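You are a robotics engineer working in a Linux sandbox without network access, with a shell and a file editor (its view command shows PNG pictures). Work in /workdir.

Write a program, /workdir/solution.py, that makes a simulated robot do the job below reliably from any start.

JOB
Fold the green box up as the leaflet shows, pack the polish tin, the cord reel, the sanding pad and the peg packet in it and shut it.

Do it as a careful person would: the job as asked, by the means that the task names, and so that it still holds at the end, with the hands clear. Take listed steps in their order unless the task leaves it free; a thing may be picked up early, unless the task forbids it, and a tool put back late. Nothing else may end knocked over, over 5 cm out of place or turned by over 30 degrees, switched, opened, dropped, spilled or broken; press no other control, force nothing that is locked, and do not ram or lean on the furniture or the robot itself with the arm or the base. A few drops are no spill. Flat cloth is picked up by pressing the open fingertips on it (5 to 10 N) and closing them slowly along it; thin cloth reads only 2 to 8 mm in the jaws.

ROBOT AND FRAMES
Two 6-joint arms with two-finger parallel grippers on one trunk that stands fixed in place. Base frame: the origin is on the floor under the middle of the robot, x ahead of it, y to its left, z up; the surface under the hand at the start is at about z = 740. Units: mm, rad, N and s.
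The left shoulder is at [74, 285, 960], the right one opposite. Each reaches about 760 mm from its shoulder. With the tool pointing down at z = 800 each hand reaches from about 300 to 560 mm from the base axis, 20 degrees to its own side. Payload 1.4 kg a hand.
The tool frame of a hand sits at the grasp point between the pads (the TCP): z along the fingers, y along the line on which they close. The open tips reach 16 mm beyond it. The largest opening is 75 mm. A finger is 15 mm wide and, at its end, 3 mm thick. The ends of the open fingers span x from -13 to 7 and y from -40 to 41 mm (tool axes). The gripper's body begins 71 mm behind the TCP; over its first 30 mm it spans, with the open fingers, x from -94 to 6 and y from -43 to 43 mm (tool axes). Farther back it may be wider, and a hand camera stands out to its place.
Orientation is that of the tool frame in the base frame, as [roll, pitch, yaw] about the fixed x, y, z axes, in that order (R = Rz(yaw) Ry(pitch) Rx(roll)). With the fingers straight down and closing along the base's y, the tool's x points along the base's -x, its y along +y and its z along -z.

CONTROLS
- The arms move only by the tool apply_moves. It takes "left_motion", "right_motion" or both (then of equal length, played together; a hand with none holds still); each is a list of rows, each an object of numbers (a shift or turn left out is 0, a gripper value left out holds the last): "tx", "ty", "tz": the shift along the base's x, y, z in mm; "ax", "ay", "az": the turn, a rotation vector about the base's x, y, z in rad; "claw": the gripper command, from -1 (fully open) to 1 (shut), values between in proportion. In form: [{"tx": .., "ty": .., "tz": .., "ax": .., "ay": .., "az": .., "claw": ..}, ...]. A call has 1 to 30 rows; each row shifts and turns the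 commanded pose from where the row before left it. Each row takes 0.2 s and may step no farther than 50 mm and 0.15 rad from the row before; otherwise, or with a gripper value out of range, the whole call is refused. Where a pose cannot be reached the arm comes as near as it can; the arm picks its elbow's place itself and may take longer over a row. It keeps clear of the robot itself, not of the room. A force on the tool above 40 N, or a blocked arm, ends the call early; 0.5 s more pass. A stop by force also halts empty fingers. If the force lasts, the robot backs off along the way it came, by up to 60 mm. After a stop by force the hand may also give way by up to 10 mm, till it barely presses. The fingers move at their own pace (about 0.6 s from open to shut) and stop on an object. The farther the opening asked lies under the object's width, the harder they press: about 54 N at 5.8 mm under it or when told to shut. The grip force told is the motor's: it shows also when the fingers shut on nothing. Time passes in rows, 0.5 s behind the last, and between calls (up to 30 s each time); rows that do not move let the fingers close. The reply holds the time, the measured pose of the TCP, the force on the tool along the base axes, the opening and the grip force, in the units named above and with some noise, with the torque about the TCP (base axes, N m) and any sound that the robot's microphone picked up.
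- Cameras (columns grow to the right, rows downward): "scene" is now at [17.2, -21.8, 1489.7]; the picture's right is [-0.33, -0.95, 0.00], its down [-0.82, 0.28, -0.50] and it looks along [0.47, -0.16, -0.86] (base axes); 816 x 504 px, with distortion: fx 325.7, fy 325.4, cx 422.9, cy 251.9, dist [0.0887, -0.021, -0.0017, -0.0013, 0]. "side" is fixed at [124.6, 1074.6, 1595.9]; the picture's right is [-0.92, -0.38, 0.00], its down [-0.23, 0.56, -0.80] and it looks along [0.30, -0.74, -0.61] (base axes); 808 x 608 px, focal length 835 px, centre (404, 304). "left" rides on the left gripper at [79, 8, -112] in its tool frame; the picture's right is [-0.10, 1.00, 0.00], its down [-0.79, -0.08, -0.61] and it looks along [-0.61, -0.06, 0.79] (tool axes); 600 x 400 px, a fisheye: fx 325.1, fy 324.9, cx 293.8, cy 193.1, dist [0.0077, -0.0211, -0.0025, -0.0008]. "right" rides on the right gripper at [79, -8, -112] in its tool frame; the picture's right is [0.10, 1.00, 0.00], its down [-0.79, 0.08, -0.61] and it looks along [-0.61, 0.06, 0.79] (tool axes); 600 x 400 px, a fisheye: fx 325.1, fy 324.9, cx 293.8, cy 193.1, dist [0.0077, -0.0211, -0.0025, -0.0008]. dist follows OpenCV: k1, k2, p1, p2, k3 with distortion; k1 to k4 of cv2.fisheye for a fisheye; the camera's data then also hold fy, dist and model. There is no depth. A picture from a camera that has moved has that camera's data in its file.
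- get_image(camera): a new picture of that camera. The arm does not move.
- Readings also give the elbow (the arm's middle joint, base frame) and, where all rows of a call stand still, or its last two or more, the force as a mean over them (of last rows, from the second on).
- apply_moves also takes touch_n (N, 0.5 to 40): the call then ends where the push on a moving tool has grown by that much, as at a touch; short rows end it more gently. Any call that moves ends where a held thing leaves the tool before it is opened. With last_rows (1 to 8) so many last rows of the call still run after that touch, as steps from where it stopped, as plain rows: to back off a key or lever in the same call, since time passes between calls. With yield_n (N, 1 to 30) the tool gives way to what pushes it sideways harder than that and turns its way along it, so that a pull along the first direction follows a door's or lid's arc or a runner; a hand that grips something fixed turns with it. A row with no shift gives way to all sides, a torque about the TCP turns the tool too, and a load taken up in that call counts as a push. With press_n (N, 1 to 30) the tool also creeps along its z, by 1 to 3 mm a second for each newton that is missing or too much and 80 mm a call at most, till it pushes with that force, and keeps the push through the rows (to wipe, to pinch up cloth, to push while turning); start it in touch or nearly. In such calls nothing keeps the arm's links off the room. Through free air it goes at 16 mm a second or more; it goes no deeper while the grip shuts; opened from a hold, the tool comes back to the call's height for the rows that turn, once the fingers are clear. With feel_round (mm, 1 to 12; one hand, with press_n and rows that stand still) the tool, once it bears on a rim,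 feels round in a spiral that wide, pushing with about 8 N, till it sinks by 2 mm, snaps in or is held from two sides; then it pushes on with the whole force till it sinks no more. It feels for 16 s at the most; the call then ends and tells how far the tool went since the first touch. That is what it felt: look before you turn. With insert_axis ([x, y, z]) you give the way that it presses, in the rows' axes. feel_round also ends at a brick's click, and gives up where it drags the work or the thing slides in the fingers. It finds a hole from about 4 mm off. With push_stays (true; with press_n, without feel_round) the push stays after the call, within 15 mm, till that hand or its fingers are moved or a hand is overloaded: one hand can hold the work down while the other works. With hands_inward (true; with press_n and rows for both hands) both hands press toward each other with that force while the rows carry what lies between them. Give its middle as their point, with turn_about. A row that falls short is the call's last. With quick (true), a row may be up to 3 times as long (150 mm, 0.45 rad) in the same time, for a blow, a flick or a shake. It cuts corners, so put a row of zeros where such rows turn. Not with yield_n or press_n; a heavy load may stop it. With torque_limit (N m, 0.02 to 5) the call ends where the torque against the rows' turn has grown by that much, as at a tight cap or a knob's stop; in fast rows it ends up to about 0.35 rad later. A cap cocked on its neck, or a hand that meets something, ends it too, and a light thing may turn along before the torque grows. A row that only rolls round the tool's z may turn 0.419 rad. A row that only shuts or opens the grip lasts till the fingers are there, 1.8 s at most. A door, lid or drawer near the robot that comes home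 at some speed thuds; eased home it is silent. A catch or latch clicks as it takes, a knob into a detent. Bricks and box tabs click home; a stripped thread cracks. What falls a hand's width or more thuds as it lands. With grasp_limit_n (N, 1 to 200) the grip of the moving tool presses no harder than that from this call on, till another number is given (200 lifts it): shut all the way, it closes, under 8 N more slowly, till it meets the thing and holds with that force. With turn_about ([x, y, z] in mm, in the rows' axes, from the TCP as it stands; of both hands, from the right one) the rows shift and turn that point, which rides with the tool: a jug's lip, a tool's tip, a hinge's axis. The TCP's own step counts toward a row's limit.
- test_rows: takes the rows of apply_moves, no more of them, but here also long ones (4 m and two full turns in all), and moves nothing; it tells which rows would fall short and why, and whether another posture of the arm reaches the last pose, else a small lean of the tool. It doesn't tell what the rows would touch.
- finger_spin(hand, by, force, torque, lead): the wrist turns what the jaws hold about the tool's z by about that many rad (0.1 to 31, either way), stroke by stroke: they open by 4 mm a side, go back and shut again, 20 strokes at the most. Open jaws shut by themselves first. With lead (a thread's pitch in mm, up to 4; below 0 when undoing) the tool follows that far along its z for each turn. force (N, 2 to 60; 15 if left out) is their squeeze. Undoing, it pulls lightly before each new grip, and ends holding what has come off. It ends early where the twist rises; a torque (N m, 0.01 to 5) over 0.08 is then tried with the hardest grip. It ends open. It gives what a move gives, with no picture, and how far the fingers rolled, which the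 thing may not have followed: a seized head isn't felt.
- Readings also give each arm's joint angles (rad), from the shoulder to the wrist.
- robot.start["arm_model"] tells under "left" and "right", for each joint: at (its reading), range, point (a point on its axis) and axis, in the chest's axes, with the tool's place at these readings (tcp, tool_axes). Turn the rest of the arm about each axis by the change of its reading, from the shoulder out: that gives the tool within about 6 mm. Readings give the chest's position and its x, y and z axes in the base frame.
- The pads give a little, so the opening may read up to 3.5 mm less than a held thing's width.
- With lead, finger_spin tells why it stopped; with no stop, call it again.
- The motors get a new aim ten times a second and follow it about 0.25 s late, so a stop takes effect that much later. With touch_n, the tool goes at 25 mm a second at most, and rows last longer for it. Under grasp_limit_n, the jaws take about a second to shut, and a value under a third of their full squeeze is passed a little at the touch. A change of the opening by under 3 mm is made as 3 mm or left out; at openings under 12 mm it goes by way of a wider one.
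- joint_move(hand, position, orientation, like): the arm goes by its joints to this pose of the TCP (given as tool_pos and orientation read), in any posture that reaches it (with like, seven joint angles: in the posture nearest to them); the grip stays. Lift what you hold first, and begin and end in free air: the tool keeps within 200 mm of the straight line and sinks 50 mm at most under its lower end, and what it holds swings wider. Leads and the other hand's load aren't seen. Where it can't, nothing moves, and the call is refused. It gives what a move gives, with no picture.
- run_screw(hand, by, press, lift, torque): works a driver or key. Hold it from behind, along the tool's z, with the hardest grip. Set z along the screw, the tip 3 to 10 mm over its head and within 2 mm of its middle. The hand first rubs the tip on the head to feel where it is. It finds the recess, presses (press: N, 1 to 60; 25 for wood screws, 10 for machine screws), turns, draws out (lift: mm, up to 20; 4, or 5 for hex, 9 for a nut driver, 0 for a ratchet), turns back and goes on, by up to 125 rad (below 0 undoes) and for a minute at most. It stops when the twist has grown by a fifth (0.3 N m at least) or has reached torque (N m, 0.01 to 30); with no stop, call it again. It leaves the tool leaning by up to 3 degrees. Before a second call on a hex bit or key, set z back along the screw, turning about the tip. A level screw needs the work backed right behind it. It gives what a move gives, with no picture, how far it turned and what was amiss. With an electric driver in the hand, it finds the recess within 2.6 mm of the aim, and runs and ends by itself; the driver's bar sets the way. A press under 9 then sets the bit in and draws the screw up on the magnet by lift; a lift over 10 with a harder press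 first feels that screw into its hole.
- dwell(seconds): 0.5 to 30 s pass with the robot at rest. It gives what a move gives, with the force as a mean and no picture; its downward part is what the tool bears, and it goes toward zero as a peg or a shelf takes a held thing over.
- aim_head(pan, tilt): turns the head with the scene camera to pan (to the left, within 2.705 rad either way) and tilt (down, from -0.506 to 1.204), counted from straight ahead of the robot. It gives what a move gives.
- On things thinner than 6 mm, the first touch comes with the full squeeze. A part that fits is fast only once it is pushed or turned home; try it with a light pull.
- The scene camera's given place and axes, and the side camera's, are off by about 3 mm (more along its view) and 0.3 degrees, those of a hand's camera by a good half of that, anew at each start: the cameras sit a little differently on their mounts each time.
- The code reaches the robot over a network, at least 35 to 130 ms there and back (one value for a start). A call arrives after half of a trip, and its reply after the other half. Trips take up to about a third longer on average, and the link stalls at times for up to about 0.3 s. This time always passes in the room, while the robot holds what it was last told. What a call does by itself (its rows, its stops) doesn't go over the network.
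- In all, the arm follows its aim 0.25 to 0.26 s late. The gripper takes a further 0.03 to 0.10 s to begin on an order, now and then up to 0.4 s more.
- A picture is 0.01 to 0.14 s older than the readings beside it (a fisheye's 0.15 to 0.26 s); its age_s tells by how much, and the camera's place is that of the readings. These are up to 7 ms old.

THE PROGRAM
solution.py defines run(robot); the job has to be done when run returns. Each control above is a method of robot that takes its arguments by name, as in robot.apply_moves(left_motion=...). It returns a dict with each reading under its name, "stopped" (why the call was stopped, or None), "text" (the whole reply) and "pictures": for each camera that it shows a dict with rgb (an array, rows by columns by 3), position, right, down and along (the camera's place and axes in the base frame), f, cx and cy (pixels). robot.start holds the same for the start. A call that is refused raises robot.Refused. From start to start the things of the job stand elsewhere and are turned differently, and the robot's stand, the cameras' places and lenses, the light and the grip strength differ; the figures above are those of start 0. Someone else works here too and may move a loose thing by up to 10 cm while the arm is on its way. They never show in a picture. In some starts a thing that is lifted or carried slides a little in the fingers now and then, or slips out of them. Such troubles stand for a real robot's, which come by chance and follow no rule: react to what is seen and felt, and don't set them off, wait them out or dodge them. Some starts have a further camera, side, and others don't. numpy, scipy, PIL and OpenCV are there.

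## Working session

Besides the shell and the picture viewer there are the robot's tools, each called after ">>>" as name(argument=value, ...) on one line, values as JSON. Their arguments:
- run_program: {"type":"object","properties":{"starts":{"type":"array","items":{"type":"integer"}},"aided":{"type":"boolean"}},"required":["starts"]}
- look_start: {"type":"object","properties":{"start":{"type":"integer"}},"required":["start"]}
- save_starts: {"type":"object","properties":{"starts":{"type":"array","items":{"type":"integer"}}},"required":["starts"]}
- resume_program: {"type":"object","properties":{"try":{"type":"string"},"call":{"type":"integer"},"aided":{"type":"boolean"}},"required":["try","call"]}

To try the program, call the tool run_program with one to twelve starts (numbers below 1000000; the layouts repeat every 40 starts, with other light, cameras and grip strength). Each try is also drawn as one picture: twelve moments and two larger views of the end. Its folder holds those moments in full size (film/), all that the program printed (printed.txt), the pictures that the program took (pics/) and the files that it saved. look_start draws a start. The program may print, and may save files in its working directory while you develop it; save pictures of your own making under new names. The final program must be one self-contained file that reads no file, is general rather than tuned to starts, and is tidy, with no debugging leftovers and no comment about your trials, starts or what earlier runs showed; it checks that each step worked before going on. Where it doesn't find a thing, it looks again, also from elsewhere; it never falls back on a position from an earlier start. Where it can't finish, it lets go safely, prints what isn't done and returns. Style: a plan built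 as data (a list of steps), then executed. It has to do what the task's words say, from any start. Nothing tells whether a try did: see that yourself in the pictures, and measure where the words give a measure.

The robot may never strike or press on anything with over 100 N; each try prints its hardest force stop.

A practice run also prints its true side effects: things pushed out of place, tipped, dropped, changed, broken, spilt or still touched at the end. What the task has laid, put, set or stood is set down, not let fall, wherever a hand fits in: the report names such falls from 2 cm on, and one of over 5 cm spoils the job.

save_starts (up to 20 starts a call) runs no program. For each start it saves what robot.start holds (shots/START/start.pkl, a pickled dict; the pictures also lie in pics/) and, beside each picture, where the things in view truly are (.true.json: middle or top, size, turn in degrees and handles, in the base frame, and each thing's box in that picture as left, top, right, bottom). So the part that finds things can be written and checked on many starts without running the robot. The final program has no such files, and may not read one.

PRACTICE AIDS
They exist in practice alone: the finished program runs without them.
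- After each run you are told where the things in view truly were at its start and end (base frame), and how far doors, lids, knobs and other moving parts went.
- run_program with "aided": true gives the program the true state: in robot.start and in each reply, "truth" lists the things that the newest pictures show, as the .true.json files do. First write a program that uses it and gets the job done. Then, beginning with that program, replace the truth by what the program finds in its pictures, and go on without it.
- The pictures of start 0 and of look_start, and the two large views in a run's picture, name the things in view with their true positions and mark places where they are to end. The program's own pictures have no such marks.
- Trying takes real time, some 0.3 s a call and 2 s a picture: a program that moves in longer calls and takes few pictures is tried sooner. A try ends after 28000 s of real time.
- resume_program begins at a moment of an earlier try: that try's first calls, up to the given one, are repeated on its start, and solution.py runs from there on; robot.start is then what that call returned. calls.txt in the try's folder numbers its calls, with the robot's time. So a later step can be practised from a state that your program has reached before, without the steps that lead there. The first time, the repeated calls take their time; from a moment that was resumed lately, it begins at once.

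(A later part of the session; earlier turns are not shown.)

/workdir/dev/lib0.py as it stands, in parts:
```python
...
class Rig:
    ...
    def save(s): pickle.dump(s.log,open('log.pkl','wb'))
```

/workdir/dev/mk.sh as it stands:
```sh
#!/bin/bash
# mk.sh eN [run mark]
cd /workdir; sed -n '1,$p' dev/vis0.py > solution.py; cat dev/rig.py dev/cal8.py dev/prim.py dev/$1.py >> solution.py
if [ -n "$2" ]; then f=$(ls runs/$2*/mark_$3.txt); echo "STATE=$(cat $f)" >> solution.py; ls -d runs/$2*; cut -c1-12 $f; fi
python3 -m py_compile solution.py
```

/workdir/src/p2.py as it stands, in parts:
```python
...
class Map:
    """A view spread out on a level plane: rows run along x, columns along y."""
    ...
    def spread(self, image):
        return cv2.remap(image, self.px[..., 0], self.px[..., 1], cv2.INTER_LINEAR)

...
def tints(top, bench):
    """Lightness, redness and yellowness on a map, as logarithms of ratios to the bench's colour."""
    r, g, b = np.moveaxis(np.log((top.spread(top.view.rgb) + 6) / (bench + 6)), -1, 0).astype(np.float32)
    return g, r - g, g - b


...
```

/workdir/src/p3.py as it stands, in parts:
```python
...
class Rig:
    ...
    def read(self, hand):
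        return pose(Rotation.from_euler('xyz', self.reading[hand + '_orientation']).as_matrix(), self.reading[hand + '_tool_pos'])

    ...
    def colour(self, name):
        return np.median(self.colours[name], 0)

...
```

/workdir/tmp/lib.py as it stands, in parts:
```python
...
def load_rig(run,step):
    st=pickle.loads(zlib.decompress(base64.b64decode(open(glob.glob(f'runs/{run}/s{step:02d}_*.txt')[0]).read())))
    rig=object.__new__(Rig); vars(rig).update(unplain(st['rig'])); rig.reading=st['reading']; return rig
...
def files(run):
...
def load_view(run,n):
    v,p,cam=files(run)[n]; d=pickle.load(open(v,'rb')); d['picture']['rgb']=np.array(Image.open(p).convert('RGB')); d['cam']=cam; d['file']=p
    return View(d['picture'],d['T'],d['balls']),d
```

View /workdir/tmp/m.png

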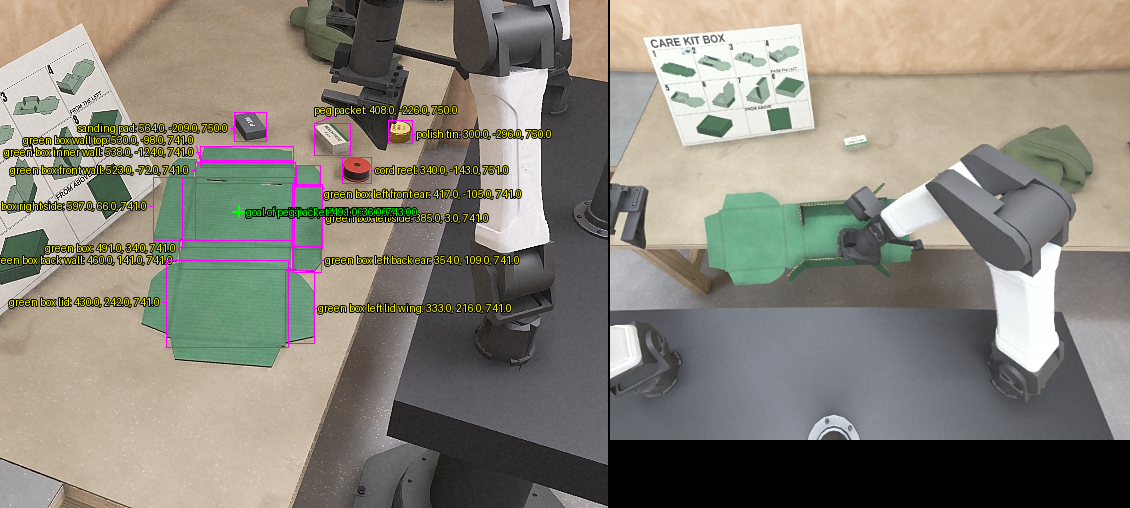

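```bash
cd /workdir; cat > tmp/edge.py <<'E'
exec(open('tmp/lib.py').read())
rows=[]
for run in ['071_start28','071_start4','071_start1','071_start12','071_start8','071_start5','071_start3']:
    rig=load_rig(run,2); n=[k for k,v in files(run).items() if v[2]=='scene'][3]
    view,d=load_view(run,n); e=rig.bench.line
    top=Map(view,(e[0]-40,e[0]+60),(-400,400),0,1); im=top.spread(view.rgb)
    ok=top.shown&(top.spread(view.green)<.2)
    X=top.points[...,0]-e[1]*top.points[...,1]-e[0]
    light,red,yellow=tints(top,rig.colour('scene'))
    print(run,np.round(e,2),*[int(100*np.median(light[ok&(abs(X-k)<1.5)])) for k in range(-9,37,3)])
    rows.append(im[::-1])
Image.fromarray(np.concatenate(rows).astype(np.uint8)).save('tmp/m.png')
E
python3 tmp/edge.py
```

```text
071_start28 [328.0 -0.0] -68 -68 -68 -68 -67 -62 -45 -24 -12 -5 0 2 5 7 7 6
071_start4 [284.0 -0.0] -70 -69 -48 -10 -8 0 5 7 9 8 9 9 9 8 8 8
071_start1 [284.0 -0.0] -67 -66 -53 -13 -8 -3 0 6 8 8 8 9 9 8 8 8
071_start12 [244.0 -0.0] -57 -52 -44 -19 0 8 9 9 8 9 8 8 8 9 9 8
071_start8 [192.0 0.0] -50 -50 -51 -57 -71 -69 -31 -7 -6 -6 -6 -5 -4 -4 -4 -4
071_start5 [188.0 0.0] -64 -50 -13 -8 -7 -7 -7 -7 -7 -7 -7 -7 -7 -7 -8 -8
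071_start3 [188.0 0.0] -52 -53 -45 -16 -8 -8 -8 -9 -9 -9 -9 -8 -8 -8 -7 -7
```

View /workdir/tmp/m.png

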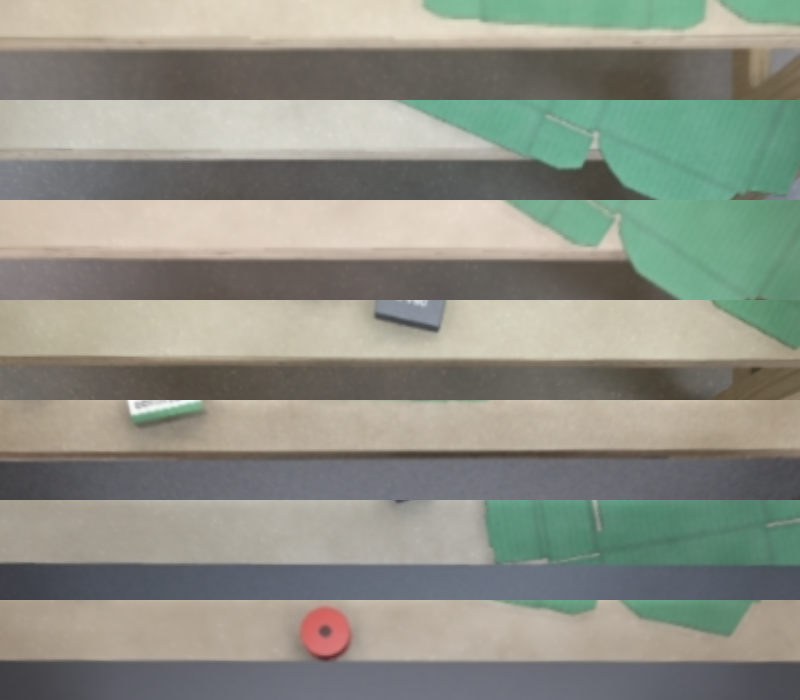

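```bash
cd /workdir; ls; cat mk.sh; cat sm.sh; cat lg.sh; cat tmp/ed.py; wc src/*.py; cat src/p1.py
```

```text
__pycache__
dev
lg.sh
mk.sh
pics
runs
shots
sm.sh
solution.py
src
start0
tmp
#!/bin/bash
# mk.sh "DEV dict" [run-prefix step]...   |  mk.sh final
cd /workdir; cat src/p[1-9].py > solution.py
if [ "$1" != final ]; then echo "DEV = dict($1)" >> solution.py; cat src/dev.py >> solution.py; fi
shift; [ -n "$1" ] && echo "STATES = []" >> solution.py
while [ -n "$1" ]; do f=$(ls runs/$1/s$(printf %02d $2)_*.txt); echo "STATES.append('$(cat $f)')" >> solution.py; echo $f; shift; shift; done
python3 -m py_compile solution.py
#!/bin/bash
# sm.sh run : one summary per start
for d in runs/$1_*; do echo "--- ${d#*_}"; grep -E "===|TROUBLE|FAILED|CRASH|TEXT|LOST|Error|END|CHEAT" $d/out.txt | grep -v "sound" | sed 's/ real=.*//; s/  */ /g' | cut -c1-130 | awk '/===/{sub("t=","",$NF); if ($3%5==0) printf "%s@%s ", $3, $NF; s=$3; next} {printf "\n  s%s %s ", s, $0}'; echo; done
#!/bin/bash
# lg.sh [run] from to : contact moves only
d=$(ls -d runs/$1* | tail -1)
awk -F'[][]' -v a=${2:-0} -v b=${3:-99999} '$2>=a && $2<=b' $d/moves.txt | awk '{z=$7; gsub(/]/,"",z); if (z+0<'${4:-72}') print}' | sed 's/ push \[0 0 0\]//; s/ at / /; s/  |/|/; s/-0\.0/0/g; s/\.0\b//g'
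def sub(f, a, b, n=1):
    p=f'/workdir/src/{f}.py'; s=open(p).read()
    assert s.count(a)>=1, ('missing', f, a[:60])
    assert n==0 or s.count(a)==n, ('count', s.count(a), a[:60])
    open(p,'w').write(s.replace(a,b))
def between(f, a, b, new):
    p=f'/workdir/src/{f}.py'; s=open(p).read()
    i=s.index(a); j=s.index(b,i+1) if b else len(s)
    open(p,'w').write(s[:i]+new+s[j:])
  137  1024  8496 src/dev.py
  285  1465 10425 src/p1.py
  313  2096 15735 src/p2.py
  273  1571 13617 src/p3.py
  372  2421 18443 src/p4.py
  407  2500 19172 src/p5.py
   72   318  2673 src/p9.py
 1859 11395 88561 total
"""Fold the green box up from its flat blank, pack four things into it and shut it.

Lengths are in mm and angles in degrees, save for joint angles (rad).  The box frame has its
origin under the middle of the box's floor, with u toward the far side and v toward the lid.
"""
import copy
import re
from contextlib import suppress
from itertools import product

import cv2
import numpy as np
from scipy.ndimage import map_coordinates, minimum_filter
from scipy.spatial.transform import Rotation

inv = np.linalg.inv
norm = np.linalg.norm
LEFT, RIGHT = HANDS = ('left', 'right')
TABLE = 740.0


class Trouble(Exception):
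    """A step did not go as it should."""


# ---------------------------------------------------------------- geometry

def vec(*values):
    return np.array(values, float)


def cos(deg):
    return np.cos(np.radians(deg))


def sin(deg):
    return np.sin(np.radians(deg))


def wrap(deg, period=360):
    return (deg + period / 2) % period - period / 2


def rot(vector):
    return cv2.Rodrigues(np.asarray(vector, float))[0]


def unrot(R):
    return Rotation.from_matrix(R).as_rotvec()


def rx(deg):
    return rot((np.radians(deg), 0, 0))


def ry(deg):
    return rot((0, np.radians(deg), 0))


def rz(deg):
    return rot((0, 0, np.radians(deg)))


def pose(R, p):
    T = np.eye(4)
    T[:3, :3], T[:3, 3] = R, p
    return T


def flat(x, y, yaw=0):
    return pose(rz(yaw), (x, y, 0))


def at(T, points):
    return np.asarray(points, float) @ T[:3, :3].T + T[:3, 3]


def nudged(T, d):
    """T shifted by d[:3] and turned on the spot by d[3:], in units of 1/200 rad."""
    return pose(rot(d[3:] / 200) @ T[:3, :3], T[:3, 3] + d[:3])


def apart(T, T0):
    return np.r_[T[:3, 3] - T0[:3, 3], 200 * unrot(T[:3, :3] @ T0[:3, :3].T)]


def ramp(x, zero, one):
    return np.clip((x - zero) / (one - zero), 0, 1)


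def lean(toward=0, tilt=0, spin=0):
    """Fingers down, spun about the vertical, then tilted to point toward a compass direction."""
    return rot(np.radians(tilt) * vec(sin(toward), -cos(toward), 0)) @ rz(spin) @ np.diag([-1., 1, -1])


BENCH = pose(np.eye(3), (0, 0, TABLE))

# ---------------------------------------------------------------- the arms

SHOULDER = {LEFT: vec(60, 300, 960), RIGHT: vec(60, -300, 960)}
LINKS = ((vec(0, 0, 0), 2), (vec(20, 0, 0), 1), (vec(0, 0, 264), 1),
         (vec(245, 0, 60), 1), (vec(74, 0, 0), 2), (vec(0, 0, 0), 0))
FLANGE = pose([[0, 0, 1], [0, 1, 0], [-1, 0, 0]], (166.3, 0, -44))
LOW = vec(-2.5, -1.536, -1.25, -1.536, -1.536, -2.059)
HIGH = vec(2.5, 2.059, 1.484, 1.536, 1.536, 2.059)
STIFFNESS = vec(72, 72, 72, 16, 16, 8)
TIP = (-3, 0, 16)


def forward(hand, q):
    """The tool's pose, and a point on each joint's axis with that axis."""
    p, R, points, axes = SHOULDER[hand], np.eye(3), [], []
    for (offset, axis), angle in zip(LINKS, q):
        p = p + R @ offset
        points.append(p)
        axes.append(R[:, axis])
        R = R @ rot(np.eye(3)[axis] * angle)
    return pose(R, p) @ FLANGE, np.array(points), np.array(axes)


def backward(hand, T):
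    """Joint angles for a tool pose; beyond the arm's reach the elbow lies outside its range."""
    F = T @ inv(FLANGE)
    w = F[:3, 3] - SHOULDER[hand]
    swing = np.arctan2(w[1], w[0])
    M = rot((0, 0, -swing)) @ F[:3, :3]
    pitch = np.arctan2(-M[2, 0], M[0, 0])
    pitch += 2 * np.pi * (pitch < -np.pi / 2)
    r, z = np.hypot(w[0], w[1]) - 20 - 74 * np.cos(pitch), w[2] + 74 * np.sin(pitch)
    upper, fore = 264., np.hypot(245, 60)
    bend = np.arccos(np.clip((r * r + z * z - upper ** 2 - fore ** 2) / (2 * upper * fore), -1, 1))
    lift = np.arctan2(r, z) - np.arctan2(fore * np.sin(bend), upper + fore * np.cos(bend))
    elbow = bend - np.pi / 2 + np.arctan2(60, 245)
    return vec(swing, lift, elbow, pitch - lift - elbow,
               np.arcsin(np.clip(M[1, 0], -1, 1)), np.arctan2(-M[1, 2], M[1, 1]))


def room(q):
    """Degrees left to the nearest joint limit."""
    return np.degrees(np.minimum(q - LOW, HIGH - q)).min()


class Arm:
    """An arm with its errors: joint offsets, the pose of its foot and the seat of its camera."""
    SPREAD = np.repeat([4., 12, 7, 3, 2], 3)

    def __init__(self, hand, mount):
        self.hand, self.mount, self.error = hand, mount, np.zeros(15)

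    @property
    def offsets(self):
        return self.error[:6] / 200

    @property
    def foot(self):
        R, middle = rot(self.error[9:12] / 200), vec(400, 0, 800)
        return pose(R, middle - R @ middle + self.error[6:9])

    def tool(self, q):
        return self.foot @ forward(self.hand, q + self.offsets)[0] @ pose(np.eye(3), self.error[12:])

    def joints(self, T):
        return backward(self.hand, inv(self.foot) @ T @ pose(np.eye(3), -self.error[12:])) - self.offsets

    def camera(self, q):
        return self.tool(q) @ self.mount

    def balls(self, q, opening):
        """Rows of x, y, z, radius that cover the arm; the last three are its camera."""
        T, p = self.tool(q), at(self.foot, forward(self.hand, q + self.offsets)[1])
        links = [(*(a + t * (b - a)), 58) for a, b in ((p[1], p[2]), (p[2], p[3])) for t in np.linspace(0, 1, 7)]
        hand = [(-3 - reach * t, side * (opening / 2 + 2 + 13 * t), 12 - 77 * t, 10 + 14 * t)
                for side in (-1, 1) for reach in (8, 40, 72) for t in np.linspace(0, 1, 7)]
        hand += [(x, y, -90, 30) for x in (-15, -45, -75) for y in (-38, 0, 38)]
        hand += [(-44, 0, -130, 42), (-44, 0, -166, 48), (20, 0, -112, 18), (48, 0, -112, 18), (79, 0, -115, 28)]
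        hand = np.array(hand)
        return np.r_[links, np.c_[at(T, hand[:, :3]), hand[:, 3]]]


# ---------------------------------------------------------------- the box

HALF = 1.4
NEAR, FAR = -1, 1
SIDE = {NEAR: 'near side', FAR: 'far side'}
WING = {NEAR: 'near wing', FAR: 'far wing'}
FRONT_EAR = {NEAR: 'near front ear', FAR: 'far front ear'}
BACK_EAR = {NEAR: 'near back ear', FAR: 'far back ear'}


class Panel:
    """A convex panel of the flat blank; its outline begins with the two ends of its hinge."""

    def __init__(self, parent, outline):
        self.parent, self.corners = parent, np.c_[outline, np.full(len(outline), HALF)]
        edges = np.roll(self.corners, -1, 0) - self.corners
        normals = np.cross(edges, (0, 0, 1)) / norm(edges, axis=1)[:, None]
        self.normals = normals * np.sign(np.sum(normals * (self.corners - self.corners.mean(0)), 1))[:, None]
        self.bounds = np.sum(self.normals * self.corners, 1)
        self.axis = np.cross((0, 0, 1), self.normals[0])
        self.length = (self.bounds[0] - self.corners @ self.normals[0]).max()
        self.rim = [(a + e * s / norm(e), n, i > 0)
                    for i, (a, e, n) in enumerate(zip(self.corners, edges, self.normals)) if norm(e) > 10
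                    for s in np.linspace(3, norm(e) - 3, int(norm(e) / 5))]


def strip(parent, v0, v1, w0, w1):
    return Panel(parent, [(-w0, v0), (w0, v0), (w1, v1), (-w1, v1)])


PANELS = {
    'floor': strip(None, -86.5, 86.5, 86.5, 86.5),
    'front wall': strip('floor', -86.5, -134.6, 86.5, 86.5),
    'wall top': strip('front wall', -134.6, -141.4, 83.5, 83.5),
    'inner wall': strip('wall top', -141.4, -188.3, 83.5, 80.5),
    'back wall': strip('floor', 86.5, 134.5, 86.5, 86.5),
    'lid': strip('back wall', 134.5, 297.5, 82, 82),
    'tuck': strip('lid', 297.5, 336.5, 77, 65),
}
for su in (NEAR, FAR):
    for name, parent, outline in (
            (SIDE[su], 'floor', [(86.5, -83.3), (86.5, 83.3), (134.5, 83.3), (134.5, -83.3)]),
            (FRONT_EAR[su], SIDE[su], [(133, -83.3), (89.5, -83.3), (89.5, -143.3), (123, -143.3), (133, -124)]),
            (BACK_EAR[su], SIDE[su], [(133, 83.3), (89.5, 83.3), (89.5, 138.3), (122.5, 138.3), (133, 119)]),
            (WING[su], 'lid', [(82, 289.5), (82, 140), (96, 145), (107, 156.5), (115, 168), (122, 183), (122, 276)])):
        PANELS[name] = Panel(parent, np.multiply(outline, (su, 1)))
NAMES = list(PANELS)
RIM = [(i, *sample) for i, (name, panel) in enumerate(PANELS.items()) for sample in panel.rim
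       if not (name == 'inner wall' and sample[0][1] < -188 and 27 < abs(sample[0][0]) < 67)]
RIM_PANEL, RIM_POINT, RIM_NORMAL, RIM_CUT = map(np.array, zip(*RIM))


class Box(dict):
    """Where the box stands (x, y, yaw) and how far each panel is folded."""

    def __missing__(self, name):
        return 0.0

    def but(self, changes):
        return Box({**self, **changes})

    @property
    def frame(self):
        return BENCH @ flat(self['x'], self['y'], self['yaw'])

    def panels(self):
        """Each panel's pose: from the flat blank to the base frame."""
        poses = {'floor': self.frame}
        for name, panel in list(PANELS.items())[1:]:
            R, pivot = rot(np.radians(self[name]) * panel.axis), panel.corners[0]
            poses[name] = poses[panel.parent] @ pose(R, pivot - R @ pivot)
        return poses

    def outlines(self):
        return [at(T, PANELS[name].corners) for name, T in self.panels().items()]

    def place(self, index, points):
        T = np.array(list(self.panels().values()))[index]
        return np.einsum('nij,nj->ni', T[:, :3, :3], points) + T[:, :3, 3]

    def hit(self, eye, points):
        """For the rays from the eye through the points: how far behind the point each meets card."""
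        rays = points - eye
        nearest = np.full(len(points), np.inf)
        for name, T in self.panels().items():
            panel, start, way = PANELS[name], at(inv(T), eye), rays @ T[:3, :3]
            t = (HALF + HALF * np.sign(start[2] - HALF) - start[2]) / (way[:, 2] + 1e-9)
            inside = ((start + t[:, None] * way) @ panel.normals.T <= panel.bounds + 0.3).all(1)
            nearest = np.where(inside & (t > 0), np.minimum(nearest, t), nearest)
        return (nearest - 1) * norm(rays, axis=1)


# Length, width and height; the tin and the reel are round.
THINGS = {'peg packet': (70, 36, 21), 'sanding pad': (66, 42, 20), 'polish tin': (51, 51, 20), 'cord reel': (48, 48, 22)}


def is_round(name):
    return THINGS[name][0] == THINGS[name][1]


def footprint(name, x, y, yaw, grow=0):
    length, width = np.add(THINGS[name][:2], 2 * grow) / 2
    angles = np.arange(0, 360, 15)
    shape = (np.c_[cos(angles), sin(angles)] if is_round(name) else vec((1, 1), (-1, 1), (-1, -1), (1, -1)))
    return at(flat(x, y, yaw), np.c_[shape * (length, width), np.zeros(len(shape))])
```

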